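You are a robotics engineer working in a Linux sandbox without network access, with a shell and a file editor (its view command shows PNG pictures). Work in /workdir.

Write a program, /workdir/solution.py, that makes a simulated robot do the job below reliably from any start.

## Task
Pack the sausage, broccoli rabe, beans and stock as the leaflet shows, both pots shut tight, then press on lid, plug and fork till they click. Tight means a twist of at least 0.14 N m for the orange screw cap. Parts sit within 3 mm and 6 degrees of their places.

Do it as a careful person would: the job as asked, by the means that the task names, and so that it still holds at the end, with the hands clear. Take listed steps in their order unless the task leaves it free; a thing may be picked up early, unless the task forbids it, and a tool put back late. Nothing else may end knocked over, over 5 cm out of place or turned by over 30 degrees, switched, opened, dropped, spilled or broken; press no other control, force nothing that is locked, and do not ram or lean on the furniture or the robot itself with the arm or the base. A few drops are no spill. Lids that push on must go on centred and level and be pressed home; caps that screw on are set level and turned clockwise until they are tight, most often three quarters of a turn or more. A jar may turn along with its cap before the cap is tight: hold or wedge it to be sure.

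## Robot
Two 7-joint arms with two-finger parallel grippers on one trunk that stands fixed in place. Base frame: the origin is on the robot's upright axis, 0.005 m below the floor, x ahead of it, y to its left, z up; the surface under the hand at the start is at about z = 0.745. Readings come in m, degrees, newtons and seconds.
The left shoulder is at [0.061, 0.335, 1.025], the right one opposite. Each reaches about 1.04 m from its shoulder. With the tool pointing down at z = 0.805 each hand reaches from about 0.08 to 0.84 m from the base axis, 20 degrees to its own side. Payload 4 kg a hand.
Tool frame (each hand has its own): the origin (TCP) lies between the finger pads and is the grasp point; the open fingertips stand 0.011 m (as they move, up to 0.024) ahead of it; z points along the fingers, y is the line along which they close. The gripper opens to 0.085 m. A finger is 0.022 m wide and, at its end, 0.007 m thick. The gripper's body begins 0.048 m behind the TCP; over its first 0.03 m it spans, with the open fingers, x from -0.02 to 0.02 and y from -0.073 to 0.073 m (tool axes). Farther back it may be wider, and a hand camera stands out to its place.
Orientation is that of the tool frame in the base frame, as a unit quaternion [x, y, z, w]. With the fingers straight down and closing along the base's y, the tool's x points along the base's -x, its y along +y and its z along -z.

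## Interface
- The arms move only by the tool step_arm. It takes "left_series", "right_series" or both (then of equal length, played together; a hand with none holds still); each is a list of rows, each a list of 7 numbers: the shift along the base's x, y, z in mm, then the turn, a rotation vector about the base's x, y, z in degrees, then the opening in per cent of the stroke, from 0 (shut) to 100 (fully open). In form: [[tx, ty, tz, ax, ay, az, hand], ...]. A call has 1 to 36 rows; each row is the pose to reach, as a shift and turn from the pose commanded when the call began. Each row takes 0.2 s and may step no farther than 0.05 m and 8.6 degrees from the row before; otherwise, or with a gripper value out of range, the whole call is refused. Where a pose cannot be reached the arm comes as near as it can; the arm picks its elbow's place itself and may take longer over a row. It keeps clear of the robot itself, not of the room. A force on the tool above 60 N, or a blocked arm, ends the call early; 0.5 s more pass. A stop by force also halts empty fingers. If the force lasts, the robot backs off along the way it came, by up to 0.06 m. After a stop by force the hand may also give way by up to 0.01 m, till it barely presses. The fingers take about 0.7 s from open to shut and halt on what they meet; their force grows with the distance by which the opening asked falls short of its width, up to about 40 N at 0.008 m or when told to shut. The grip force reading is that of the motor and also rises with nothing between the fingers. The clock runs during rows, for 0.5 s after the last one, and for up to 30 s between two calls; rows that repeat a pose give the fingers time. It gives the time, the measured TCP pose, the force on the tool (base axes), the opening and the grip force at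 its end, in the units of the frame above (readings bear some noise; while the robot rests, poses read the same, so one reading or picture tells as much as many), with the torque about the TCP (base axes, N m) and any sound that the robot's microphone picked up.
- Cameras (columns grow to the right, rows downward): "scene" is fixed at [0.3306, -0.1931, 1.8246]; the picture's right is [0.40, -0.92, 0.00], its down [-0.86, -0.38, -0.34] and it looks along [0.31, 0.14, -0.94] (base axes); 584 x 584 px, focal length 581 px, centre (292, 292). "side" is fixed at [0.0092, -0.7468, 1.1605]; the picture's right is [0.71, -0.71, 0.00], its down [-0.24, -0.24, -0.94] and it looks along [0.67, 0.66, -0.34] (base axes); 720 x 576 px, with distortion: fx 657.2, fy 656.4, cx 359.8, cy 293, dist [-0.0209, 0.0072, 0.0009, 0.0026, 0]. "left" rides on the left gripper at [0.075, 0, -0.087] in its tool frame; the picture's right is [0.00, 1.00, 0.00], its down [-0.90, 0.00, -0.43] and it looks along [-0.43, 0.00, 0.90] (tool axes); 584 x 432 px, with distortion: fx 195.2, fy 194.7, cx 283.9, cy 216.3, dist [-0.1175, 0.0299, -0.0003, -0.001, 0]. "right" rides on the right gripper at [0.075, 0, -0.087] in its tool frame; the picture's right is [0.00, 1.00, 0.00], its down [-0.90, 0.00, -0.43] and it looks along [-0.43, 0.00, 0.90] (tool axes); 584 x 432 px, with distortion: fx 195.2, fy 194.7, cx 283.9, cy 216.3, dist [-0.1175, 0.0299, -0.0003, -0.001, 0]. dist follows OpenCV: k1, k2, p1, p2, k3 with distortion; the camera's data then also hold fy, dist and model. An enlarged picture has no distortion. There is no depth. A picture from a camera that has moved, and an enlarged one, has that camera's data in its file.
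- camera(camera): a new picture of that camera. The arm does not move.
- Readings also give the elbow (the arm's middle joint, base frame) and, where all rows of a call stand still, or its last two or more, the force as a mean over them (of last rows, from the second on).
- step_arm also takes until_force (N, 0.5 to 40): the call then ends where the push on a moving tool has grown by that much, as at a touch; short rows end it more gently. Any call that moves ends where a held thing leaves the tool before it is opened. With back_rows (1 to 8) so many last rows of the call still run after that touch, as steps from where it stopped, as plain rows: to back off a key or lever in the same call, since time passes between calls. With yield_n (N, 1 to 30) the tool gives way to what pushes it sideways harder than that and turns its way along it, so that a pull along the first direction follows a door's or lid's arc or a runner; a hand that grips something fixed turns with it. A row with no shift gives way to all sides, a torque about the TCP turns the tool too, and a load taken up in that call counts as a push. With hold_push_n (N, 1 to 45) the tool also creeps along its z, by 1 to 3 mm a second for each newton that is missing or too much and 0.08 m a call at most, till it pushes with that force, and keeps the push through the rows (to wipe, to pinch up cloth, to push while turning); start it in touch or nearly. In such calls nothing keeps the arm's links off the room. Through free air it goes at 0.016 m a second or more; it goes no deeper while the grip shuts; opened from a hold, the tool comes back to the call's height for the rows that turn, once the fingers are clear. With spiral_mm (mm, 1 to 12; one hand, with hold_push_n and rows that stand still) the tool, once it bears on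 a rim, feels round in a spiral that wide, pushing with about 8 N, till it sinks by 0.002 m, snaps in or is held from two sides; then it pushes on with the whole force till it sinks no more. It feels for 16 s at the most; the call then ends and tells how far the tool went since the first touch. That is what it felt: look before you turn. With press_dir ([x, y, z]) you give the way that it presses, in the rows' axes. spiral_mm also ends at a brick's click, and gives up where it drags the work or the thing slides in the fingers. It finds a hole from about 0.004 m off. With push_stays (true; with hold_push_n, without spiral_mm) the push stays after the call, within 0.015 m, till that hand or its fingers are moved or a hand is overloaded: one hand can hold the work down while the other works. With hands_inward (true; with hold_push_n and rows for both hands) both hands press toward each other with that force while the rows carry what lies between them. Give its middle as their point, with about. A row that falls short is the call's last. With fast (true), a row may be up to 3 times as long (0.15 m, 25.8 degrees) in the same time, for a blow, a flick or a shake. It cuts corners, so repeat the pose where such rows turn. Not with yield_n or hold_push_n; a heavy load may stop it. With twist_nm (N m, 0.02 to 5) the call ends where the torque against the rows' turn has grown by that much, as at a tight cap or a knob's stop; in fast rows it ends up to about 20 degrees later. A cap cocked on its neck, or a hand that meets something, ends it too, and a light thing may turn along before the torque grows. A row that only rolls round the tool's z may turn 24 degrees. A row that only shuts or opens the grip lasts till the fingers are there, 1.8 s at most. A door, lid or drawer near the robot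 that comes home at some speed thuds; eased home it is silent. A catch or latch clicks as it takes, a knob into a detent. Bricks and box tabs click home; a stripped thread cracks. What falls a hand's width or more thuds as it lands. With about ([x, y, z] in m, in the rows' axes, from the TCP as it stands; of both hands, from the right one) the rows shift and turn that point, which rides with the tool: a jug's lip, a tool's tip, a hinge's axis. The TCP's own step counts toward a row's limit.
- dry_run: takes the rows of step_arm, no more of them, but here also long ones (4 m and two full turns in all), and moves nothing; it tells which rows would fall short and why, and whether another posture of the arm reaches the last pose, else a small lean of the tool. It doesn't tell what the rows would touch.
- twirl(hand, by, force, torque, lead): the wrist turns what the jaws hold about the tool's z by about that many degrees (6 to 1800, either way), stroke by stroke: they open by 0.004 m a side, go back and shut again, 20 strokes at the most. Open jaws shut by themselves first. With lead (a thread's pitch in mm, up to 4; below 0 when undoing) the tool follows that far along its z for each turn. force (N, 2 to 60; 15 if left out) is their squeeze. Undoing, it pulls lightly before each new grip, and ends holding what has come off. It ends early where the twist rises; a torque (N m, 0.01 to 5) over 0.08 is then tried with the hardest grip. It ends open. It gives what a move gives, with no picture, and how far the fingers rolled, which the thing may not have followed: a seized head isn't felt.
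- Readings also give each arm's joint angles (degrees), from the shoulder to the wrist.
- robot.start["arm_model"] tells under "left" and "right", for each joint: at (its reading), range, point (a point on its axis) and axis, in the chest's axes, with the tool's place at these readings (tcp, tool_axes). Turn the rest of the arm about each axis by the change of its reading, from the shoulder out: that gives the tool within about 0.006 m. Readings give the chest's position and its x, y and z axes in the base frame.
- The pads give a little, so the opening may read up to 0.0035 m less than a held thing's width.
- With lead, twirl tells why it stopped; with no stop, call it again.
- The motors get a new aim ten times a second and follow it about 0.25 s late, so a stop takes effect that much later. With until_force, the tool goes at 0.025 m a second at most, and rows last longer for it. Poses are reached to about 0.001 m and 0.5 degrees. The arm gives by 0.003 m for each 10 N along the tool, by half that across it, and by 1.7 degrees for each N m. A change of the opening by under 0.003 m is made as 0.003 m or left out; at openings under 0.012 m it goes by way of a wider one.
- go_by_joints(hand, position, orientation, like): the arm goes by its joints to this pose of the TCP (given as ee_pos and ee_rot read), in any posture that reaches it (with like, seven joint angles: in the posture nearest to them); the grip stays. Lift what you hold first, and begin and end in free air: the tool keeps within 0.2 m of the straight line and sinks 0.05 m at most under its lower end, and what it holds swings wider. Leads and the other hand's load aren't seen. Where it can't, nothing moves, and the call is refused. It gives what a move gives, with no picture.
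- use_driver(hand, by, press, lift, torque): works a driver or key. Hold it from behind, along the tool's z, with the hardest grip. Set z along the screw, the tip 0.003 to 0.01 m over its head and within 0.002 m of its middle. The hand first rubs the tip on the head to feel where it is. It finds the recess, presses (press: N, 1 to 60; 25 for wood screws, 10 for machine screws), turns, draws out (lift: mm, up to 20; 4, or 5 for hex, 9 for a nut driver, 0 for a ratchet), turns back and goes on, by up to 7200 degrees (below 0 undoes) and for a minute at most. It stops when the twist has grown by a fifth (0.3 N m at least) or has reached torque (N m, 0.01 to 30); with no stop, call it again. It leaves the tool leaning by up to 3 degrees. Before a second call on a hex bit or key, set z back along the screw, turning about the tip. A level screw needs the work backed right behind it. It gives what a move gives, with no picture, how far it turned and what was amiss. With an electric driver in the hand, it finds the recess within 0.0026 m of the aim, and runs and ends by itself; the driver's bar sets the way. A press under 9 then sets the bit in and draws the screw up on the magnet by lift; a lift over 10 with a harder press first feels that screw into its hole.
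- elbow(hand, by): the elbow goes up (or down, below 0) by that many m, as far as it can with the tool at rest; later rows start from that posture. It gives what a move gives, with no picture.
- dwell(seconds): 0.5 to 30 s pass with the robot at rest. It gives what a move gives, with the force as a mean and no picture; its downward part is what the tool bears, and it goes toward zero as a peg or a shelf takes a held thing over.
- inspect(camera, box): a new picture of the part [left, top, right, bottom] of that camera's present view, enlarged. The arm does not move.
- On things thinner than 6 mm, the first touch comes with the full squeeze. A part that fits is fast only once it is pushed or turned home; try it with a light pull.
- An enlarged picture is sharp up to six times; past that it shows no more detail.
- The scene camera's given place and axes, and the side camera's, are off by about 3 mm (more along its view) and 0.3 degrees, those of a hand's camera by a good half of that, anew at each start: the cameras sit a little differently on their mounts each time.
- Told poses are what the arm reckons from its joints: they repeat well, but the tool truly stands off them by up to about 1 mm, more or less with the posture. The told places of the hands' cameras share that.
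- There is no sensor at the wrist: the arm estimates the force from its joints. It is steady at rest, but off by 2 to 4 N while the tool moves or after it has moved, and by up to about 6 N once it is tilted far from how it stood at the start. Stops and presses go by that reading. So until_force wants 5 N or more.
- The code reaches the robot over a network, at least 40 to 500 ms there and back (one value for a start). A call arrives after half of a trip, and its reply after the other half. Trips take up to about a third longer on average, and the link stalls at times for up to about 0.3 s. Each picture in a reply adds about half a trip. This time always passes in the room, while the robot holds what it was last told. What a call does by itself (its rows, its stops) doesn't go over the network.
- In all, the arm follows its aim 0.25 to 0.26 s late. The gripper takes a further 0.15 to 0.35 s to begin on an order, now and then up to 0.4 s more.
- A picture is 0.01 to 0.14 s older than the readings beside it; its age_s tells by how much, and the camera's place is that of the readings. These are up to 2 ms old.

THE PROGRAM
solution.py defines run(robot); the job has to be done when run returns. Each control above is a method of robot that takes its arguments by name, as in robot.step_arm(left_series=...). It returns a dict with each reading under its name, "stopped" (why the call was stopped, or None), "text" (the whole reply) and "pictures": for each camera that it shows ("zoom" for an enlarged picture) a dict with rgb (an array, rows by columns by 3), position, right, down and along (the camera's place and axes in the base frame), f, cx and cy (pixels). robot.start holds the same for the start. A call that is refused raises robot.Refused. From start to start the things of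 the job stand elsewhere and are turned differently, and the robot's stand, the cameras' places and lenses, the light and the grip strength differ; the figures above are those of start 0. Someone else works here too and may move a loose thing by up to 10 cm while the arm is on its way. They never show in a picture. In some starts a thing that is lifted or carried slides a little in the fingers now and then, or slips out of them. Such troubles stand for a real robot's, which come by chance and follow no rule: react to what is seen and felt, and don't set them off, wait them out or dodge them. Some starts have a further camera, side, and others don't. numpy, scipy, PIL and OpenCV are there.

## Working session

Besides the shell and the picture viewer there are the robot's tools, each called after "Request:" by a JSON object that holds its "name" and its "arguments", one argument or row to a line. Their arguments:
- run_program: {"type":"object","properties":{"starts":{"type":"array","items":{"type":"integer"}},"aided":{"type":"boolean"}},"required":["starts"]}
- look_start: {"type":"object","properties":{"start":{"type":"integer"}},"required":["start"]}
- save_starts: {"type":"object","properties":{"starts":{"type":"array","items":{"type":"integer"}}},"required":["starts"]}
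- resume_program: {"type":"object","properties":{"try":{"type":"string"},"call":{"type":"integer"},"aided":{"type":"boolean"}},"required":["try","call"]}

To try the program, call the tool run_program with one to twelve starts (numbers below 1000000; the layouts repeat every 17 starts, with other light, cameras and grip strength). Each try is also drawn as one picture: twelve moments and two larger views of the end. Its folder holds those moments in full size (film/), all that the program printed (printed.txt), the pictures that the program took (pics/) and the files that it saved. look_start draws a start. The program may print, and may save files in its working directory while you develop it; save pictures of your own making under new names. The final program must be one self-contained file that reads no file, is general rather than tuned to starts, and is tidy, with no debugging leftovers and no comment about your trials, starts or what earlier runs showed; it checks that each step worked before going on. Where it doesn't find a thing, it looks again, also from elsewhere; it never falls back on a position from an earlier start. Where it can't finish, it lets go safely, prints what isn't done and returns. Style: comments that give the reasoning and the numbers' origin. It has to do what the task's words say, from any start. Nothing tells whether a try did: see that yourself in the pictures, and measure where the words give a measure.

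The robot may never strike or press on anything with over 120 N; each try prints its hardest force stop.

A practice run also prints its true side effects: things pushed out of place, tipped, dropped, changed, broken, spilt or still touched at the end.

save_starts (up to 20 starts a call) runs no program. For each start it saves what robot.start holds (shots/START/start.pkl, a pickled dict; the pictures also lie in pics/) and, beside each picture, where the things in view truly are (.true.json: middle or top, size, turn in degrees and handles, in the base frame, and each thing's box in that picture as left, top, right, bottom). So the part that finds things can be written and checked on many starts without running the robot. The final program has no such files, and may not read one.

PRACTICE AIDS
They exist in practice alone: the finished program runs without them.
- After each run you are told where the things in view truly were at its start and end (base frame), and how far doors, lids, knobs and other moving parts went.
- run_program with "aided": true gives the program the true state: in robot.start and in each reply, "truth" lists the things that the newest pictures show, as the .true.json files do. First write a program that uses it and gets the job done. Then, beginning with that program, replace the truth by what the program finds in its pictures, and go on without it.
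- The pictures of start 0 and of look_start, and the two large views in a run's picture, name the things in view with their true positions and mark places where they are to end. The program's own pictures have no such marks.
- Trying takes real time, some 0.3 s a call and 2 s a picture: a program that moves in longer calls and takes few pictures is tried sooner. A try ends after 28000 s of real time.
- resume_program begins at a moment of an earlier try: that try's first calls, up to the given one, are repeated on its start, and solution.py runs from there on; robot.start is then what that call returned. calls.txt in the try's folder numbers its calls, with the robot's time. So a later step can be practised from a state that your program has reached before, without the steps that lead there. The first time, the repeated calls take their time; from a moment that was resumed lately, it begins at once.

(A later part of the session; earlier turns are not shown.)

```bash
cd /workdir; sed -n 1,360p src/70_job.py
```

```text
# ------------------------------------------------------------------------------------- the job

class Job:
    def __init__(self, robot):
        self.robot = robot
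        self.arms = [Arm(robot, side) for side in ("left", "right")]
        self.eyes = {arm: Camera(robot, arm.side, arm) for arm in self.arms}
        self.scene = Camera(robot, "scene")
        self.bench = Bench()
        self.calibrated = []
        self.load = None            # (arm, thing) while a thing is held
        self.in_hand = None         # that thing's pose in the tool's axes
        self.flaws = {}             # for each place, whether its part had to be left off it

    # ---- moving about

    def travel(self, arm, goal):
        """Brings the hand to the goal, over all things and round the leaflet."""
        points = hand_points(round(arm.opening))[::3]
        if self.load and self.load[0] is arm:
            points = np.vstack([points, apply(self.in_hand, self.load[1].kind.shell)])
        below = max(pose[2, 3] - apply(pose, points)[:, 2].min() for pose in (arm.aim, goal))
        leaflets = self.bench.all(LEAFLET)
        for inward in (0, 60, 120, 200):
            poses = arm.route(goal, self.bench.top + 12 + below, inward)
            rooms = [self.bench.clearance(apply(pose, points), leaflets) for pose in poses]
            if min(rooms) >= min(15, rooms[0] - 2, rooms[-1] - 2):
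                break
        if not arm.follow(poses) and arm.reading["stopped"]:
            raise Setback(f"the {arm.side} arm was stopped: {arm.reading['stopped']}")
        arm.raise_elbow()
        if norm(between(arm.aim, goal)) > 1 and not arm.line(goal):
            raise Setback(f"the {arm.side} arm falls short")

    def park(self, arms):
        for arm in arms:
            if norm(between(arm.aim, arm.home)) > 20:
                self.travel(arm, arm.home)
                arm.unwind()

    def go(self, arm, goal):
        self.park([other for other in self.arms if other is not arm])
        way = between(arm.aim, goal)
        if norm(way[:2]) > 15 or norm(way[3:]) > 12:
            self.travel(arm, goal)
        elif norm(way) > 0.2:
            arm.line(goal)

    def stand_over(self, arm, point, height, back=0.0, aside=0.0):
        """Has the hand's camera, which is pitched by 25 degrees, look down on a point."""
        azimuth, radius = arm.polar(shift(*point))[:2]
        poses = [arm.from_polar(azimuth + np.degrees(aside / radius), radius - back,
                                point[2] + height, 0, pitch, 0) for pitch in (-25, -10, 10, -40, -50)]
        self.go(arm, next((pose for pose in poses if arm.reaches(pose)),
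                          arm.within_reach(poses[-1 if radius > 500 else 2])))

    def look_down(self, arm, point, height):
        self.stand_over(arm, point, height)
        return self.eyes[arm].look(rings((1.5 * height, point[2]), at=point))

    # ---- seeing

    def look_at(self, arm, kind, pose, margin=8):
        view = self.eyes[arm].look(apply(pose, kind.points), margin)
        view.screens = self.bench.screens(kind)
        return view

    def calibrate(self, arm):
        """Finds how a hand camera truly sits, which is some mm off the told place: its shift
        from the finger pads, seen against the box's pale floor, its tilt from the level rim."""
        if arm in self.calibrated:
            return
        camera, box = self.eyes[arm], self.bench.box
        arm.jaws(60)
        wide = self.look_down(arm, box.pose[:3, 3], 125)
        camera.balance(wide)
        tool = camera.stood
        pads = Kind("pads", [Edge(DARK, [
            apply(shift(z=tip_ahead(arm.gap) - 15.2) @ turn(x=90),
                  slab(PAD_HALF, 15, 3.5, side * arm.gap / 2, side * (arm.gap / 2 + PAD_THICK)))
            for side in (-1, 1)])], [])
        close = camera.look(apply(tool, pads.points), 8)
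        close.covered[:] = 0
        pose = box.pose
        for _ in range(3):
            seen, pad_support = fit([close], pads, tool, (5, 5, 5, 0.01, 0.01, 0.2))
            wide.place(tool @ inv(seen) @ wide.pose)
            pose, support = hunt(wide, BOX, levelled(pose), (15, 15, 15, 0.3, 0.3, 5))
            wide.place(moved(tool, np.r_[0, 0, 0, -lean(pose[:3, 2])]) @ inv(tool) @ wide.pose)
            close.place(wide.pose)
        if support < CLEAR or pad_support < SURE:
            raise self.bench.lose(box, "does not show clearly")
        camera.error = inv(tool) @ wide.pose @ inv(camera.mount)
        box.pose = facing(wide, BOX, levelled(pose), FLAT, 4)[0]
        self.calibrated.append(arm)
        self.bench.level += (box.pose[2, 3] - self.bench.level) / len(self.calibrated)

    def overlook(self):
        """The scene picture with the arms out of the way."""
        self.park(self.arms)
        view = self.scene.look()
        self.scene.balance(view)
        view.keep_to_table(self.bench.level)
        return view

    def enlarge(self, kind, pose):
        return self.scene.look(apply(pose, kind.points), 25)

    def survey(self):
        """Finds all that is not packed yet in the scene picture. What is found is masked out,
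        so the plainest things come first. The box's walls hide what lies in it."""
        bench = self.bench
        view = bench.overview = self.overlook()
        self.find_box(view, self.enlarge)
        bench.things = [thing for thing in bench.things
                        if thing.kind in (BOX, RACK, LEAFLET) or bench.in_box(thing)
                        or thing.examined and not thing.odd
                        or likeness(view, thing.kind, thing.pose) > 0.3]
        bench.mask(view)
        for kind in (LEAFLET, LID, DIVIDER, BOARD, POT_LID, CAP, PLUG, BUNDLE, SAUSAGE, STOCK,
                     BEANS, FORK, RING):
            count = (bench.wanted(kind) if kind in HOLDS else 1) - len(bench.all(kind))
            for thing in self.spot(view, kind, count) if count > 0 else []:
                bench.add(thing, view.eye)
                view.cover(thing.kind, thing.pose)

    def spot(self, view, kind, count):
        """So many things of a kind, as the scene picture shows them."""
        def closer(kind, pose):
            return bench.mask(self.enlarge(kind, pose))

        bench = self.bench
        middle = np.array([600, 0, bench.level])
        if kind is LEAFLET:
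            box = bench.box.pose
            behind = box[:3, 1] * np.sign(box[0, 1])
            return seek(view, [kind], box[:3, 3] + 170 * behind, 200,
                        angles=list(heading(behind) + np.arange(-48, 49, 6)))
        if kind is DIVIDER and count == 2:
            for rack in seek(view, [FULL_RACK], middle, 750, least=0.45, closer=closer):
                rack.kind, rack.home = RACK, rack.pose
                bench.things = [thing for thing in bench.things if thing.kind is not RACK] + [rack]
                return [Thing(kind, rack.pose @ slot) for slot in IN_RACK]
        spare = sum(ghost.kind in postures(kind) for ghost in bench.ghosts) // 2
        found = seek(view, postures(kind), middle, 750, count + spare, closer=closer)
        return [thing for thing in found if not bench.haunted(thing)][:count]

    def find_box(self, view, closer=None):
        """Seeks the box anew, as far as someone may have moved it; once it is shut, its lid.
        It keeps its sense of which end is which, as the contents hide the marks."""
        box = self.bench.box
        kind, on_box = self.bench.box_sign()
        for seen in seek(view, [kind], (box.pose @ on_box)[:3, 3], 140, least=0.45, closer=closer):
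            pose = seen.pose @ inv(on_box) @ turn(z=180 * (seen.pose[:3, 0] @ box.pose[:3, 0] < 0))
            if norm(between(box.pose, pose) * [1, 1, 0, 0, 0, 2]) > 10:
                self.bench.move_box(pose)
            return True
        return False

    def peek(self, kind, x, y, radius=250):
        """Whether a hand camera finds another thing of this kind round a spot."""
        arm, bench = nearest(self.arms, shift(x, y)), self.bench
        view = self.look_down(arm, (x, y, bench.level), 210)
        if arm not in self.calibrated:
            self.eyes[arm].balance(view)
        view.keep_to_table(bench.level)
        for rise in (0, 50):        # it may have come to lie across the box
            for thing in seek(bench.mask(view), postures(kind), (x, y, bench.level + rise), radius,
                              least=0.4):
                if not bench.haunted(thing):
                    thing.odd = True
                    bench.things.append(thing)
                    return True
        return False

    def sweep(self, kind):
        if not any(self.peek(kind, x, y) for y in (0, -300, 300, -600, 600) for x in (400, 700)):
            raise Setback(f"the {kind.name} is nowhere to be seen")

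    def search(self, kind):
        """Looks for a missing part: first in the box, where it would be in the others' way,
        and all over the table once no other of its kind is left."""
        if not self.peek(kind, *self.bench.box.pose[:2, 3], 190) and not self.bench.all(kind):
            self.survey()
            if not self.bench.all(kind):
                self.sweep(kind)

    def measure_box(self, arm):
        """Measures the box from where the hand is, so that the arm's own error drops out."""
        box = self.bench.box
        kind, on_box = self.bench.box_sign()
        view = self.look_at(arm, kind, box.pose @ on_box)
        if self.load:
            view.cover(self.load[1].kind, self.eyes[arm].stood @ self.in_hand)
        for lid in self.bench.all(LID):     # the rim shows through it, at half the contrast
            if self.bench.in_box(lid) or self.load == (arm, lid):
                kind, view.contrast = BOX, 0.45
        pose, support = hunt(view, kind, box.pose @ on_box, FLAT)
        if support > SURE:
            self.bench.move_box(levelled(pose) @ inv(on_box))
        return support > SURE

    def examine(self, thing):
        """Finds how a thing lies that has fallen or showed poorly. In one picture a raised and
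        tipped thing looks much like a flat one, so it is looked at from two sides."""
        arm, bench, views = nearest(self.arms, thing.pose), self.bench, []
        arm.jaws(STROKE)
        for aside in (-50, 50):
            self.stand_over(arm, thing.pose[:3, 3], 110 + np.ptp(thing.kind.points) / 5, 45, aside)
            views.append(self.look_at(arm, thing.kind, thing.pose, 50))
        if bench.in_box(thing) and thing.kind is not LID:
            self.measure_box(arm)
        for rack in bench.all(RACK):        # it may have been pushed
            if apart(rack.pose, thing.pose) < 120:
                view = bench.mask(self.look_at(arm, RACK, rack.pose, 50))
                seen = seek(view, [RACK], rack.pose[:3, 3], 60, least=0.45)
                rack.pose = seen[0].pose if seen else rack.pose
        bench.recognise(views, thing)

    def measure(self, arm, thing):
        """Measures a loose thing from above it. Gives the picture and the doubt that is left.
        Its size tells its height to some 3 mm; known ground tells it better."""
        kind = thing.kind
        if thing.examined:
            doubt = np.r_[4, 4, 1.2, np.maximum(kind.tips, 0.05), 4]
        elif kind is DIVIDER:       # its rack or its slots hold it so
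            doubt = FLAT
        else:
            doubt = np.r_[12, 12, 15, np.maximum(np.multiply(kind.tips, 8), 0.05), 20]
        view = self.look_at(arm, kind, thing.pose, 14)
        pose, support = fit([view], kind, thing.pose, doubt, 4) if thing.examined else surest(
            facing(view, kind, thing.pose, doubt, span) for span in (8, 16))
        thing.odd = not credible([view], kind, pose, support, 0.4 if thing.examined else 0.7)
        if thing.odd and likeness(view, kind, pose) < 0.1:
            raise self.bench.lose(thing, "is not where it was seen")
        thing.pose = pose
        if not thing.examined:
            thing.odd |= kind is BUNDLE and norm(lean(bundle_axis([view], apply(pose, [0, 0, 14])))) > 11
            if self.bench.settle([view], thing, support):
                doubt = FLAT
        return view, doubt

    def measure_load(self):
        """Measures how the held thing sits in the fingers; it may have slid, most likely
        straight down. The jaws leave it free only along their pads and about the line between
        them. As they vouch that it is there, a faint outline will do."""
        arm, thing = self.load
        view = self.look_at(arm, thing.kind, arm.pose @ self.in_hand)
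        tool = self.eyes[arm].stood
        pivot = 0.05 if thing.kind is BUNDLE else 1.2
        pose, support = fit([view], thing.kind, tool @ self.in_hand, (1, 0.4, 3, 0.3, pivot, 0.7), 8)
        if support < CLEAR:
            wider = fit([view], thing.kind, tool @ self.in_hand, (4, 1, 8, 1, 6 * pivot, 3), 16)
            if wider[1] > support + 0.25:
                pose, support = wider
        if support < 0.3 or not arm.holds():
            raise Setback(f"the {thing.kind.name} does not sit in the fingers")
        self.in_hand = inv(tool) @ pose

    def check(self, arm, thing, place):
        """Measures a part that was left in its place, and the box, which may have been nudged.
        The box lid hides the box."""
        if thing.kind is not LID:
            self.measure_box(arm)
        goal = self.bench.box.pose @ place.pose
        view = self.look_at(arm, thing.kind, goal, 10)
        doubt = (6, 6, 3, 3, 3, 6) if place.push or place.kind is CAP else (6, 6, 0.7, 0.1, 0.1, 6)
        if place.kind is DIVIDER:       # the walls hide its ends, and leave them no play
            doubt = (0.3, *doubt[1:])
        for doubt, span in ((doubt, 8), ((12, 12, 8, 0.1, 10, 15), 16)):
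            thing.pose, support = fit([view], thing.kind, goal, doubt, span)
            if support > SURE:
                return
        if not thing.clicked:
            raise self.bench.lose(thing, "does not show in its place")

    # ---- handling

    def pick(self, thing, plan, replan):
        """Takes the thing. Gives the plan as made anew after a close look, or None if that look
        calls for another move altogether."""
        arm, kind, bench = plan.arm, thing.kind, self.bench
        arm.jaws(plan.grip.hold.width + 24)
        self.go(arm, arm.within_reach(shift(z=HOVER) @ plan.take @ plan.grip.pose))
        first, doubt = self.measure(arm, thing)
        thing.pose[2, 3] = max(thing.pose[2, 3], bench.level)
        plan = not thing.odd and replan()
        if not plan or plan.arm is not arm:
            return None
        tool, stance, hold = plan.take @ plan.grip.pose, inv(thing.pose) @ plan.take, plan.grip.hold
        arm.jaws(max((min(hold.free + more, STROKE) for more in (20, 12, 6, 2)),
                     key=lambda gap: min(bench.room(tool, gap, bench.others(thing)), 2)))
        self.go(arm, shift(z=HOVER) @ tool)
        thing.odd = True        # should anything go wrong from here on
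        if not arm.lower(shift(z=4) @ tool, 0):
            raise Setback(f"something is in the way of the fingers at the {kind.name}")
        # A last look: someone may just have moved it, and two pictures tell its height.
        second = self.look_at(arm, kind, thing.pose)
        if fit([second], kind, thing.pose, doubt, 4)[1] < SURE - 0.15:
            raise bench.lose(thing, "has been moved")
        thing.pose = fit([first, second], kind, thing.pose, doubt, 4)[0]
        thing.pose[2, 3] = max(thing.pose[2, 3], bench.level)
        if hold.feel:       # the fingertips come down as the jaws shut
            arm.jaws(hold.free + 2)
        arm.lower(shift(z=-hold.feel) @ thing.pose @ stance @ plan.grip.pose, 3 + hold.feel)
        if not arm.grip(hold):
            raise Setback(f"the jaws missed the {kind.name}")
        thing.pose, thing.examined = thing.pose @ stance, False
        self.load, self.in_hand = (arm, thing), inv(arm.aim) @ thing.pose
        if not bench.wanted(LID) and not bench.in_box(thing):      # out from under the lid's rim
            lid = [other for other in bench.others(thing) if other.kind is LID]
            shell = apply(shift(z=RIM - 4) @ thing.pose, kind.shell)
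            aside = max([(0, 0, 2), *rings((10, 2), count=8)],
                        key=lambda aside: min(bench.clearance(shell + aside, lid), 6))
            if any(aside[:2]):
                arm.line(shift(*aside) @ arm.aim)
        return plan

    def let_go(self):
        (arm, thing), self.load = self.load, None
        thing.pose, thing.odd = arm.pose @ self.in_hand, False
        arm.jaws(arm.hold.free)
        arm.rise(HOVER)

    def hover(self, leave):
        """Carries the load to above where it is to be left, clear of the box and all in it."""
        arm = self.load[0]
        lift = max(self.bench.top + 12 - leave[2, 3], 45 if self.load[1].kind is LID else 25)
        self.go(arm, arm.within_reach(shift(z=lift) @ leave @ inv(self.in_hand)))

    def set_down(self, leave):
        arm = self.load[0]
        self.hover(leave)
        arm.lower(shift(z=-1) @ leave @ inv(self.in_hand), 10)
        self.let_go()

    def hand_over(self, plan):
        """Passes the load to the other hand, which looks at it first."""
        (giver, thing), taker, grip = self.load, plan.then.arm, plan.then.grip
        part = thing.kind.upright
        self.go(giver, plan.leave @ inv(self.in_hand))
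        taker.jaws(grip.hold.free + 8)
        self.travel(taker, plan.then.take @ grip.pose @ shift(z=-HOVER))
        view = self.eyes[taker].look(apply(plan.then.take, part.points), 8)
        pose, support = fit([view], part, plan.then.take, (3, 3, 3, 3, 3, 3), 8)
        taker.line((pose if support > 0.4 else plan.then.take) @ grip.pose, step=5, until_force=8.0)
        held = giver.holds() and taker.grip(grip.hold)
        free = giver if held else taker
        free.jaws(max(free.opening, free.gap + 8))
        free.line(free.aim @ shift(z=-HOVER))
        if held:
            thing.kind, thing.pose = part, levelled(thing.pose)
            self.load, self.in_hand = (taker, thing), inv(grip.pose)
        self.park([free])
        if not held:
            raise Setback(f"the other hand missed the {part.name}")

    def line_up(self, stance, place):
        """Measures box and load from above the place; gives the pose in which to leave it."""
        (arm, thing), bench = self.load, self.bench
```

```bash
cd /workdir; sed -n 361,700p src/70_job.py
```

```text
        for _ in range(3):
            self.hover(bench.box.pose @ place.pose @ stance)
            self.measure_load()
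            before = arm.aim
            if not self.measure_box(arm):
                arm.rise(110)
                if not (self.find_box(self.eyes[arm].look()) or self.find_box(self.scene.look())):
                    break
            goal = bench.box.pose @ place.pose
            way = bench.stance(arm, thing.kind, Grip(arm.hold, inv(self.in_hand)), goal,
                               bench.others(thing), True, 0)
            stance = inv(goal) @ way[1] if way else stance
            change = between(before, goal @ stance @ inv(self.in_hand))
            if before is arm.aim and norm(change[:2]) < 25 and norm(change[3:]) < 12:
                return goal @ stance
        raise Setback("the box is not where it was seen")

    def seat(self, leave, place):
        """Lowers the load into its place. Where it lands on an edge instead, it is lifted a
        little and tried again close by: the seats leave only about 1 mm of play."""
        arm, thing = self.load
        clicks, soft = arm.clicks, thing.kind in FOOD
        tries = np.vstack([np.zeros((2, 3)), rings((1.1, 0), count=6), rings((2.2, 0), count=6)])
        for aside in tries[:3 if soft else None]:
            tool = shift(*aside) @ leave @ inv(self.in_hand)
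            arm.line(arm.within_reach(shift(z=arm.aim[2, 3] - tool[2, 3]) @ tool), rest=0)
            arm.lower(shift(z=0.5 if soft else -3) @ tool, 5 if soft else 14)
            if place.push and arm.clicks == clicks:
                arm.push(place.push)
            if not arm.holds():
                break
            # A divider that is two thirds down its slots drops the rest, however it has slid.
            if arm.clicks > clicks or arm.pose[2, 3] - tool[2, 3] < (
                    15 if thing.kind is DIVIDER else place.proud):
                arm.line(shift(z=max(arm.pose[2, 3] - arm.aim[2, 3], 0)) @ arm.aim, rest=0)
                return
            arm.rise(4)
            if not aside.any():
                self.measure_load()
        raise Setback(f"the {thing.kind.name} does not go into its place")

    def fingertips_on(self, thing, gap=0, sweep=0, sink=3):
        """An arm and its poses, through a clockwise turn of up to the sweep, that have its
        fingertips on top of a thing. It leans as little as its reach allows."""
        along = HOLDS[FORK][0].shifts[0] if thing.kind is FORK else 0
        top = shift(*apply(thing.pose, [along, 0, thing.kind.height]))
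        others, ways = self.bench.others(thing), []
        for arm, pitch in itertools.product(self.arms, (0, -10, -20, -30, -40)):
            poses = np.array([top @ turn(z=arm.polar(top)[0] + twist) @ turn(y=pitch) @ DOWN
                              @ shift(PAD_HALF if pitch else 0, 0, -tip_ahead(gap))
                              for twist in range(140, -141, -7)])
            free = [ok and self.bench.room(shift(z=-sink) @ pose, gap, others) > 0.5
                    for ok, pose in zip(arm.reaches(poses, 20), poses)]
            for first in np.flatnonzero(free):
                run = poses[first:first + [*free[first:first + sweep // 7 + 1], 0].index(0)]
                swing = arm.twist(run[len(run) // 2]) - (0 if sweep else arm.twist(arm.aim))
                if len(run) > sweep // 25:
                    ways.append((abs(pitch) - len(run) + abs(swing) / 60
                                 + 5 * (apart(arm.aim, top) > 100), arm, run))
        if not ways:
            raise Setback(f"the fingertips can't get on top of the {thing.kind.name}")
        return min(ways, key=lambda way: way[0])[1:]

    def touch(self, arm, pose):
        """Brings the fingertips down on a top; gives how much higher it is than the pose."""
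        if arm.lower(shift(z=-12) @ pose, 17):
            raise Setback("the fingertips found nothing to press on")
        return arm.pose[2, 3] - pose[2, 3]

    def press_home(self, arm, pose, thing):
        """Presses on top of a part with the shut fingers, harder each time, till it clicks.
        Push fits take up to 45 N, more than a part can be pushed by its sides."""
        arm.jaws(0)
        self.go(arm, shift(z=12) @ pose)
        clicks = arm.clicks
        for force in (32, 44, 54, 58):
            self.touch(arm, pose)
            arm.press(force)
            arm.rise(3)
            if arm.clicks > clicks:
                break
        proud = self.touch(arm, pose)
        arm.rise(HOVER)
        arm.jaws(60)
        if arm.clicks == clicks and thing.kind is FORK and not thing.corrections:
            thing.kind = INVERTED[FORK]     # it looks the same so, but its clips don't take it
        if arm.clicks == clicks and (proud > 1.2 or thing.kind.upright):
            thing.odd = True
            raise Setback(f"the {thing.kind.name} has not clicked")

    def tighten(self, arm, poses):
        """Screws the cap down with the fingertips on its top: beside it there is no room to go
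        round. Their push also holds the pot on the box's floor, by 0.006 N m for each newton,
        so 42 N let the cap be tightened to well over 0.14 N m before the pot turns along.
        The thread is 450 degrees long; a light push does for most of it."""
        arm.jaws(ON_CAP)
        stroke = 7 * (len(poses) - 1)
        self.go(arm, shift(z=11) @ poses[0])
        turned, proud = CAP_START, 3.0
        while turned < 900:
            firm = turned > 440
            proud += self.touch(arm, shift(z=proud) @ poses[0])
            # Over 33 mm from its aim, the arm takes itself for blocked.
            push = between(arm.aim, arm.loaded(42 if firm else 12))[:3]
            pushed = [shift(*push * min(1, 33 / norm(push))) @ shift(z=proud) @ pose for pose in poses]
            arm.line(pushed[0], step=8)
            guard = dict(twist_nm=TIGHT) if firm else {}
            tight = not arm.follow(pushed[1:], **guard) and "torque grew" in arm.reading["text"]
            arm.line(shift(z=proud + 6 + poses[0][2, 3] - arm.pose[2, 3]) @ arm.pose, step=10, rest=0)
            turned += stroke
            if tight or turned > 440 + 1.9 * stroke:
                break
            back = [pose for pose in poses[::-1] if arm.twist(pose) > arm.twist(arm.aim)]
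            arm.line(shift(z=proud + 6) @ (back or poses)[0], rest=0)
            arm.follow([shift(z=proud + 6) @ pose for pose in back])
        arm.rise(HOVER)
        arm.jaws(60)

    def fill(self, thing, plan, place):
        """Puts one part in its place and looks how it sits."""
        bench, arms, goal = self.bench, [plan.arm], self.bench.box.pose @ place.pose
        plan = self.pick(thing, plan, lambda: bench.plan_hand_over(self.arms, thing, goal)
                         if thing.kind.upright else bench.plan(arms, thing, goal, True, 0))
        if not plan:
            return
        if plan.then:
            self.hand_over(plan)
            plan = plan.then
        leave = self.line_up(inv(goal) @ plan.leave, place)
        arm, clicks = plan.arm, plan.arm.clicks
        self.seat(leave, place)
        if thing.kind is CAP:       # start the thread while the jaws keep the cap level
            arm.follow([shift(z=-2) @ arm.aim @ self.in_hand @ turn(z=-angle) @ inv(self.in_hand)
                        for angle in np.linspace(0, CAP_START, 8)])
        self.let_go()
        thing.clicked = place.push > 0 and arm.clicks > clicks
        self.check(arm, thing, place)

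    def put_aside(self, thing, plan):
        """Brings a part to a free spot, and stands it up if the plan says so."""
        arms, goal, kind = [plan.arm], plan.goal, thing.kind
        if plan := self.pick(thing, plan, lambda: self.bench.plan(arms, thing, goal, False, 0)):
            self.set_down(plan.leave)
            thing.kind, thing.pose = (kind.upright, goal @ kind.rest) if tilt(goal) > 45 else (
                kind, goal)

    def drag(self, thing, way=None):
        """Draws a part along with the fingertips on its top; with no way given, into the open.
        They hold better than its ground does, so 2.5 N will do; more would take the box along."""
        arm, (tool,) = self.fingertips_on(thing, sink=-2)
        way = self.bench.way_out(self.arms, thing, arm, tool) if way is None else way
        thing.odd = True
        if way is None:
            raise Setback(f"no grip gets the {thing.kind.name} to its place")
        self.go(arm, arm.within_reach(shift(z=HOVER) @ tool))
        arm.jaws(0)
        soft = (thing.kind.upright or thing.kind) in FOOD
        arm.lower(shift(z=-np.clip(thing.corrections - 1, 0, 3) if soft else -10) @ tool, 14)
        arm.line(arm.loaded(2.5))
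        start = arm.pose
        arm.line(shift(*way) @ arm.aim, step=5, until_force=15.0)
        thing.pose = shift(*between(start, arm.pose)[:2]) @ thing.pose
        arm.rise(HOVER)

    def fasten(self, thing, place):
        """Screws or presses home a part that sits in its place, and ticks the place off."""
        if thing.kind is CAP or place.push and not thing.clicked:
            thing.pose = levelled(thing.pose)
            thing.pose[2, 3] = (self.bench.box.pose @ place.pose)[2, 3]     # touch tells the rest
            arm, poses = self.fingertips_on(thing, *(ON_CAP, 150) * (thing.kind is CAP))
            if apart(arm.aim, poses[0]) > 100:      # a hand that was away looks first
                self.go(arm, arm.within_reach(shift(z=HOVER) @ poses[len(poses) // 2]))
                return self.check(arm, thing, place)
            if thing.kind is CAP:
                self.tighten(arm, poses)
            else:
                self.press_home(arm, poses[0], thing)
        self.bench.things.remove(thing)
        self.bench.packed.append(place)

    def slide_box(self, goal):
        """Slides the box along the table by a wall, or by the handle once it is shut."""
        bench = self.bench
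        on_box = bench.box_sign()[1]
        plan = bench.plan_slide(self.arms, goal)
        if not plan:
            raise Setback("the box can't be slid")
        arm, hold, grip = plan.arm, plan.grip.hold, on_box @ plan.grip.pose
        arm.jaws(hold.free + 8)
        self.go(arm, shift(z=HOVER) @ bench.box.pose @ grip)
        if not self.measure_box(arm):
            raise Setback("the box is not where it was seen")
        tool = bench.box.pose @ grip
        self.go(arm, shift(z=HOVER) @ tool)
        if not arm.lower(tool, 0):
            raise Setback("something is in the way of the fingers at the box")
        arm.jaws(hold.squeeze)
        way = between(bench.box.pose, goal)
        arm.follow([moved(bench.box.pose, way * share) @ grip
                    for share in np.linspace(0, 1, 20)], until_force=15.0)
        bench.move_box(levelled(arm.pose @ inv(grip)))
        arm.jaws(hold.free)
        arm.rise(HOVER)
        if not self.measure_box(arm):
            raise Setback("the box is not where it was slid to")

    # ---- the whole

    def recover(self):
        """After a setback: a load goes back to where it was taken, and the hands go up."""
        if self.load:
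            arm, thing = self.load
            arm.rise(max(self.bench.top + 12 - (arm.aim @ self.in_hand)[2, 3], 0))
            try:
                self.measure_load()
            except Setback:
                if not arm.holds():     # it has fallen, most likely not far
                    self.load = None
                    self.bench.things.remove(thing)
                    arm.jaws(STROKE)
                    self.peek(thing.kind, *arm.aim[:2, 3], 130)
            if self.load:
                self.set_down(self.bench.refuge(arm, thing, Grip(arm.hold, inv(self.in_hand))))
        for arm in self.arms:
            if (short := self.bench.top + 40 - arm.aim[2, 3]) > 0:
                arm.jaws(max(arm.opening, arm.gap + 4) if arm.opening < arm.gap - 1 else arm.opening)
                arm.rise(short)

    def persist(self, action, tries):
        """Repeats an action till it reports that it is done, with a fresh look after a setback."""
        failed = False
        while True:
            try:
                if failed:
                    self.recover()
                    if self.bench.overview:
                        self.bench.upset = True
                        self.survey()
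                failed = False
                if action():
                    return
            except (Setback, self.robot.Refused) as trouble:
                print("Setback:", trouble)
                failed, tries = True, tries - 1
            tries -= 0.2        # a round that gets nowhere must not go on for ever either
            if tries <= 0:
                raise Setback("too many setbacks")

    def prepare(self):
        """Finds the box, calibrates all cameras on it, and finds the rest."""
        bench = self.bench
        bench.things = self.spot(self.overlook(), BOX, 1)
        if not bench.things:
            self.sweep(BOX)
        for arm in sorted(self.arms, key=lambda arm: arm.polar(bench.box.pose)[1]):
            self.calibrate(arm)
        self.park(self.arms)
        seen, support = hunt(self.enlarge(BOX, bench.box.pose), BOX, bench.box.pose, FLAT)
        if support > SURE:
            self.scene.error = shift(*between(seen, bench.box.pose)[:3]) @ self.scene.error
        self.survey()
        return True

    def advance(self, step):
        """One move toward filling the places of a step; true once all are filled. Taking a part
        out of the box again is delicate, so after some tries it stays, and is reported."""
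        bench = self.bench
        places = [place for place in step if place not in bench.packed]
        if not places:
            return True
        for kind in dict.fromkeys(place.kind for place in places):
            if len(bench.all(kind)) < bench.wanted(kind):
                self.search(kind)
            for thing in bench.all(kind):
                if thing.odd:
                    self.examine(thing)
        for place in places:
            for thing in filter(bench.in_box, bench.all(place.kind)):
                misfit = 0 if thing.clicked else bench.misfit(thing, place)
                if misfit < NEAR_ENOUGH + 0.1 * min(thing.corrections, 3) ** 2:
                    self.flaws[place] = misfit > 1
                    self.fasten(thing, place)
                    return False
                if thing.kind is BUNDLE and misfit < 3 and tilt(thing.pose) < 3:
                    thing.corrections += 1      # there is no room to take it again
                    self.drag(thing, between(thing.pose, bench.box.pose @ place.pose)[:2])
                    return False
        thing, plan, place = bench.choose(self.arms, places)
        thing.corrections += bench.in_box(thing)
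        if (not plan or step is STEPS[1]) and (goal := bench.handier(self.arms)) is not None:
            bench.box.home = bench.box.pose if bench.box.home is None else bench.box.home
            self.slide_box(goal)
        elif not plan and not thing.examined:
            self.examine(thing)
        elif not plan:
            self.drag(thing)
        elif place:
            self.fill(thing, plan, place)
        elif any(apart(arm.aim, arm.home) > 20 for arm in self.arms):
            self.survey()           # a free spot is chosen from a fresh picture only
        else:
            self.put_aside(thing, plan)
        return False

    def put_box_back(self):
        box = self.bench.box
        if box.home is not None:
            off = between(box.home, box.pose)
            excess = max(norm(off[:2]) / STRAY, abs(off[5]) / 26)
            if excess > 1:
                self.slide_box(moved(box.home, off * 0.8 / excess))
                return False
        self.park(self.arms)
        return True

    def run(self):
        try:
            self.persist(self.prepare, 3)
            for step in STEPS:
                self.persist(lambda: self.advance(step), 5 + 3 * len(step))
            self.persist(self.put_box_back, 3)
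        except Setback:
            with contextlib.suppress(Setback, self.robot.Refused):
                self.recover()
                self.park(self.arms)
            left = [place.kind.name for place in PLACES if place not in self.bench.packed]
            print("Not done:", ", ".join(left) or "sliding the box back")
        for place in filter(self.flaws.get, PLACES):
            print(f"Not done: a {place.kind.name} sits a little off its place")


def run(robot):
    Job(robot).run()
```

```bash
cd /workdir/dev; cat r2.py; echo ------; cat rec.py; echo -----; cat ed.py; echo ----; cat rf.py
```

```text
from rec import *
def sphere(step):
    for slope in range(0,181,step):
        n=max(int(360*np.sin(np.radians(slope))/step/1.2),1)
        for side in np.arange(n)*360/n: yield slope,side
def kindof(part,slope): return part if slope<50 else S.FALLEN[part] if slope<130 or part not in S.INVERTED else S.INVERTED[part]
def test(i):
    o=X[i];b,th,vs=setup(o);k=th.kind;T=o['T'];t0=time.time()
    roughs=[S.levelled(th.pose)]+[r for rise in(0,18,36,56) for r in S.candidates(vs[1],k,np.r_[th.pose[:2,3],b.level+rise],55,1)]
    F=[S.fit(vs,k,r,(20,20,20,.05,.05,.05),16)[0] for r in roughs];P=max(F,key=lambda P:sum(S.likeness(v,k,P) for v in vs));h=min(k.height/2,15);mid=S.apply(P,[0,0,h]);R=[]
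    for slope,side in sphere(20):
        kk=kindof(k,slope);rest=kk.rest if kk.upright else np.eye(4)
        G=S.shift(*mid)@S.turn(z=side)@S.turn(y=slope)@S.shift(z=-h)@S.inv(rest)
        Q,s=S.fit(vs,kk,G,(10,10,10,.05 if kk.period else 20,20,20),8);L=np.mean([S.likeness(v,kk,Q) for v in vs]);Q=Q@rest
        R.append((s,L,S.tilt(Q),S.norm(err(T,Q)) if T else 99,Q))
    R.sort(key=lambda r:-r[0]-r[1]);D=[]
    for r in R:
        if all(r[4][:3,2]@d[4][:3,2]<.99 for d in D): D.append(r)
    return '%3d %s t%-4s'%(i,k.name[:3],T and T['tilt'])+' | '.join('%.2f %.2f t%3.0f e%2.0f'%d[:4] for d in D[:3])+' %.0fs'%(time.time()-t0)
if __name__=='__main__':
    import multiprocessing as mp
    a=sys.argv[1].split(',');I=[i for i,o in enumerate(X) if any(o['name'].startswith(n) or n==str(i) for n in a)]
    for s in mp.Pool(2).imap(test,I): print(s)
------
"""rec.py names [run filter]: Bench.recognise on the recorded pairs"""
from rf import *
import time
X=pickle.load(open('/workdir/tmp/ex.pkl','rb'))
def nm(k): return k.name.title() if k in S.INVERTED.values() else k.name.upper() if k.upright else k.name
def setup(o):
    b=S.Bench();b.level=o['level'];k=K[o['name']];b.packed=[S.PLACES[i] for i in o['packed']]
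    b.things=[S.Thing(K[n],P) for n,P in o['things'] if not(n.lower()==o['name'] and S.apart(P,o['guess'])<35)]
    for t in o['all'] or []:
        if t['name']=='supper box' and S.apart(tpose(S,t),b.box.pose)>3: b.box.pose=tpose(S,t)
    if o['run'][:3]>='031':
        b.packed=[p for p in b.packed if p.kind not in(S.SAUSAGE,S.BUNDLE) or any(NAMES.get(t['name']) and getattr(S,NAMES[t['name']]) is p.kind and S.apart(tpose(S,t),b.box.pose@p.pose)<9 for t in o['all'])]
    th=S.Thing(k,o['guess']);b.things.append(th);vs=[]
    for w in o['views']:
        c=newcam(S);c.cast=w['cast'];v=S.View(c,dict(w['pic'],rgb=cv2.imread(w['fn'])[...,::-1].copy()),w['pose'],[S.apply(w['tool'],x) for x in S.hand_pieces(85)]);v.screens=b.screens(k);vs.append(v)
    return b,th,vs
def part(th): return (th.kind.upright,th.pose@th.kind.rest) if th.kind.upright else (th.kind,th.pose)
def one(i):
    o=X[i];b,th,vs=setup(o);t0=time.time();T=o['T']
    try: b.recognise(vs,th)
    except S.Setback: return i,bool(T),'lost (%s)'%(T and T['tilt']),None,time.time()-t0
    k,P=part(th);e=S.norm(err(T,P)) if T else 99;t=S.tilt(P);tt=T['tilt'] if T else -1;d=abs(t-tt)
    if k in(S.DIVIDER,S.FORK): d=min(d,abs(180-t-tt))
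    if k is S.SAUSAGE: d=0
    if k is S.BUNDLE: d=max(d-18,0)
    return i,e>(4.5 if k is S.BUNDLE else 3.5) or d>6,'%s z%.0f e%.0f t%.0f/%d'%(nm(th.kind)[:3],th.pose[2,3]-b.level,e,t,tt),(nm(th.kind),th.pose),time.time()-t0
def pic(i,r):
    b,th,vs=setup(X[i]);o=[]
    for v in vs:
        im=draw(S,v,K[r[0]],r[1]) if r else v.picture['rgb'].copy();T=X[i]['T'];C=np.array(T['centre'])*1000 if T else th.pose[:3,3]
        h=(np.ptp(th.kind.points)*.6+15)*v.picture['f']/S.norm(v.eye-C);im=cv2.resize(cv2.getRectSubPix(im,(int(2*h),)*2,tuple(map(float,v.pixels(C[None])[0]))),(200,200),interpolation=cv2.INTER_AREA);cv2.putText(im,str(i),(2,14),0,.5,(255,255,0),1);o.append(im)
    return o
if __name__=='__main__':
    import multiprocessing as mp
    a=sys.argv[1].split(',');I=[i for i,o in enumerate(X) if any(o['name'].startswith(n) or n==str(i) for n in a) and o['run'].startswith(tuple(sys.argv[2:]) or '')]
    R=mp.Pool(2).map(one,I,1);ims=[]
    for i,bad,s,r,t in R:
        if bad or str(i) in a: print(i,X[i]['run'],s,end=' | ');ims+=pic(i,r)
    print('\nbad',sum(r[1] for r in R),'of',len(R),'cpu %.1f'%np.mean([r[4] for r in R]))
    if ims: mont(ims[:32],8,160)
-----
def sub(f,a,b):
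    import glob
    f=glob.glob('/workdir/src/%s*'%f)[0] if f.isdigit() else f;s=open(f).read()
    assert s.count(a)==1,(f,s.count(a),a[:60]);open(f,'w').write(s.replace(a,b))
def fn(f,name,b,ind='    '):
    """replace a whole def"""
    import glob,re
    f=glob.glob('/workdir/src/%s*'%f)[0];s=open(f).read()
    m=list(re.finditer(r'^%sdef %s\(.*\n(?:(?:%s .*|)\n)*?(?=\n*(?:^ {0,%d}\S|\Z))'%(ind,name,ind,len(ind)),s,re.M));assert len(m)==1,(name,len(m))
    open(f,'w').write(s[:m[0].start()]+b.strip('\n')+'\n'*bool(b)+s[m[0].end()+(not b):])
----
"""recorded views of the runs"""
import sys;sys.path.insert(0,'/workdir/dev')
from data import *
S=src();K={k.name:k for k in vars(S).values() if isinstance(k,S.Kind)};K['box']=S.BOX;K.update({k.name.upper():k for k in S.FALLEN.values()});K.update({k.name.title():k for k in S.INVERTED.values()})
np.set_printoptions(precision=1,suppress=True,linewidth=170)
def pk(fn):
    f=open(fn,'rb');F=[]
    try:
        while True:F.append(pickle.load(f))
    except EOFError:return F
class Run:
    def __init__(s,d):
        s.d=d=d if '/' in d else '/workdir/runs/'+d;s.name=os.path.basename(d)
        files=sorted((f for f in glob.glob(d+'/pics/*.png') if not os.path.basename(f).startswith('000_')),key=lambda f:int(os.path.basename(f).split('_')[0]))
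        s.L=load(d);s.E=dict((e['n'],(fn,e)) for fn,e in zip(files,[e for e in s.L if e['pics']]));s.F=pk(d+'/fits.pkl')
    def view(s,n,r=None):
        fn,e=s.E[n];p=dict(list(e['pics'].values())[0]);p['rgb']=cv2.imread(fn)[...,::-1].copy();c=newcam(S)
        r=r or next((r for r in s.F[::-1] if r['n']==n),None)
        v=S.View(c,p,r['vpose'] if r else S.camera_pose(p),[]);v.r=r;v.e=e;v.n=n;v.run=s.name
        if r: c.cast=r['cast'];v.covered=np.unpackbits(r['covered'])[:v.covered.size].reshape(v.covered.shape);v.screens=r['screens']
        return v
    def bench(s,t):
        import types
        r=[r for r in pk(s.d+'/bench.pkl') if r['t']<=t+1][-1];b=S.Bench();b.level=r['level'];b.things=[S.Thing(K[n],P) for n,P in r['things']];b.packed=[S.PLACES[i] for i in r['packed']];b.overview=s.view(r['n'],r)
        rb=types.SimpleNamespace(start=pickle.load(open('/workdir/shots/0/start.pkl','rb')));arms=[S.Arm(rb,x) for x in('left','right')]
        for a,P in zip(arms,r['aims']):a.aim=P
        return b,arms
def truth(v,kind,pose):
    T=[t for t in v.e['truth'] or [] if NAMES.get(t['name']) and getattr(S,NAMES[t['name']]).name==kind.name]
    return min(T,key=lambda t:S.norm(np.array(t['centre'])*1000-pose[:3,3])) if T else None
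def err(t,pose): return S.apply(pose,[0,0,t['size'][2]*500])-np.array(t['centre'])*1000
def views(name,tags,pat='0[12]*'):
    for d in sorted(glob.glob('/workdir/runs/'+pat)):
        if not os.path.exists(d+'/fits.pkl'): continue
        R=Run(d)
        for n in sorted({r['n'] for r in R.F if r['kind']==name and r['tag'] in tags}):
            if n in R.E:
                v=R.view(n,[r for r in R.F if r['n']==n and r['kind']==name][-1]);v.t=truth(v,K[name],v.r['pose'])
                if v.t and S.norm(err(v.t,v.r['pose']))<25: yield v
def mont(ims,w=3,h=300,fn='/tmp/s.png'):
    ims=[cv2.resize(np.uint8(i),(h*i.shape[1]//i.shape[0],h),interpolation=cv2.INTER_AREA) for i in ims];W=max(i.shape[1] for i in ims);ims=[np.pad(i,((0,0),(0,W-i.shape[1]),(0,0))) for i in ims]
    while len(ims)%w: ims.append(ims[0]*0)
    cv2.imwrite(fn,np.vstack([np.hstack(ims[i:i+w]) for i in range(0,len(ims),w)])[...,::-1])
```

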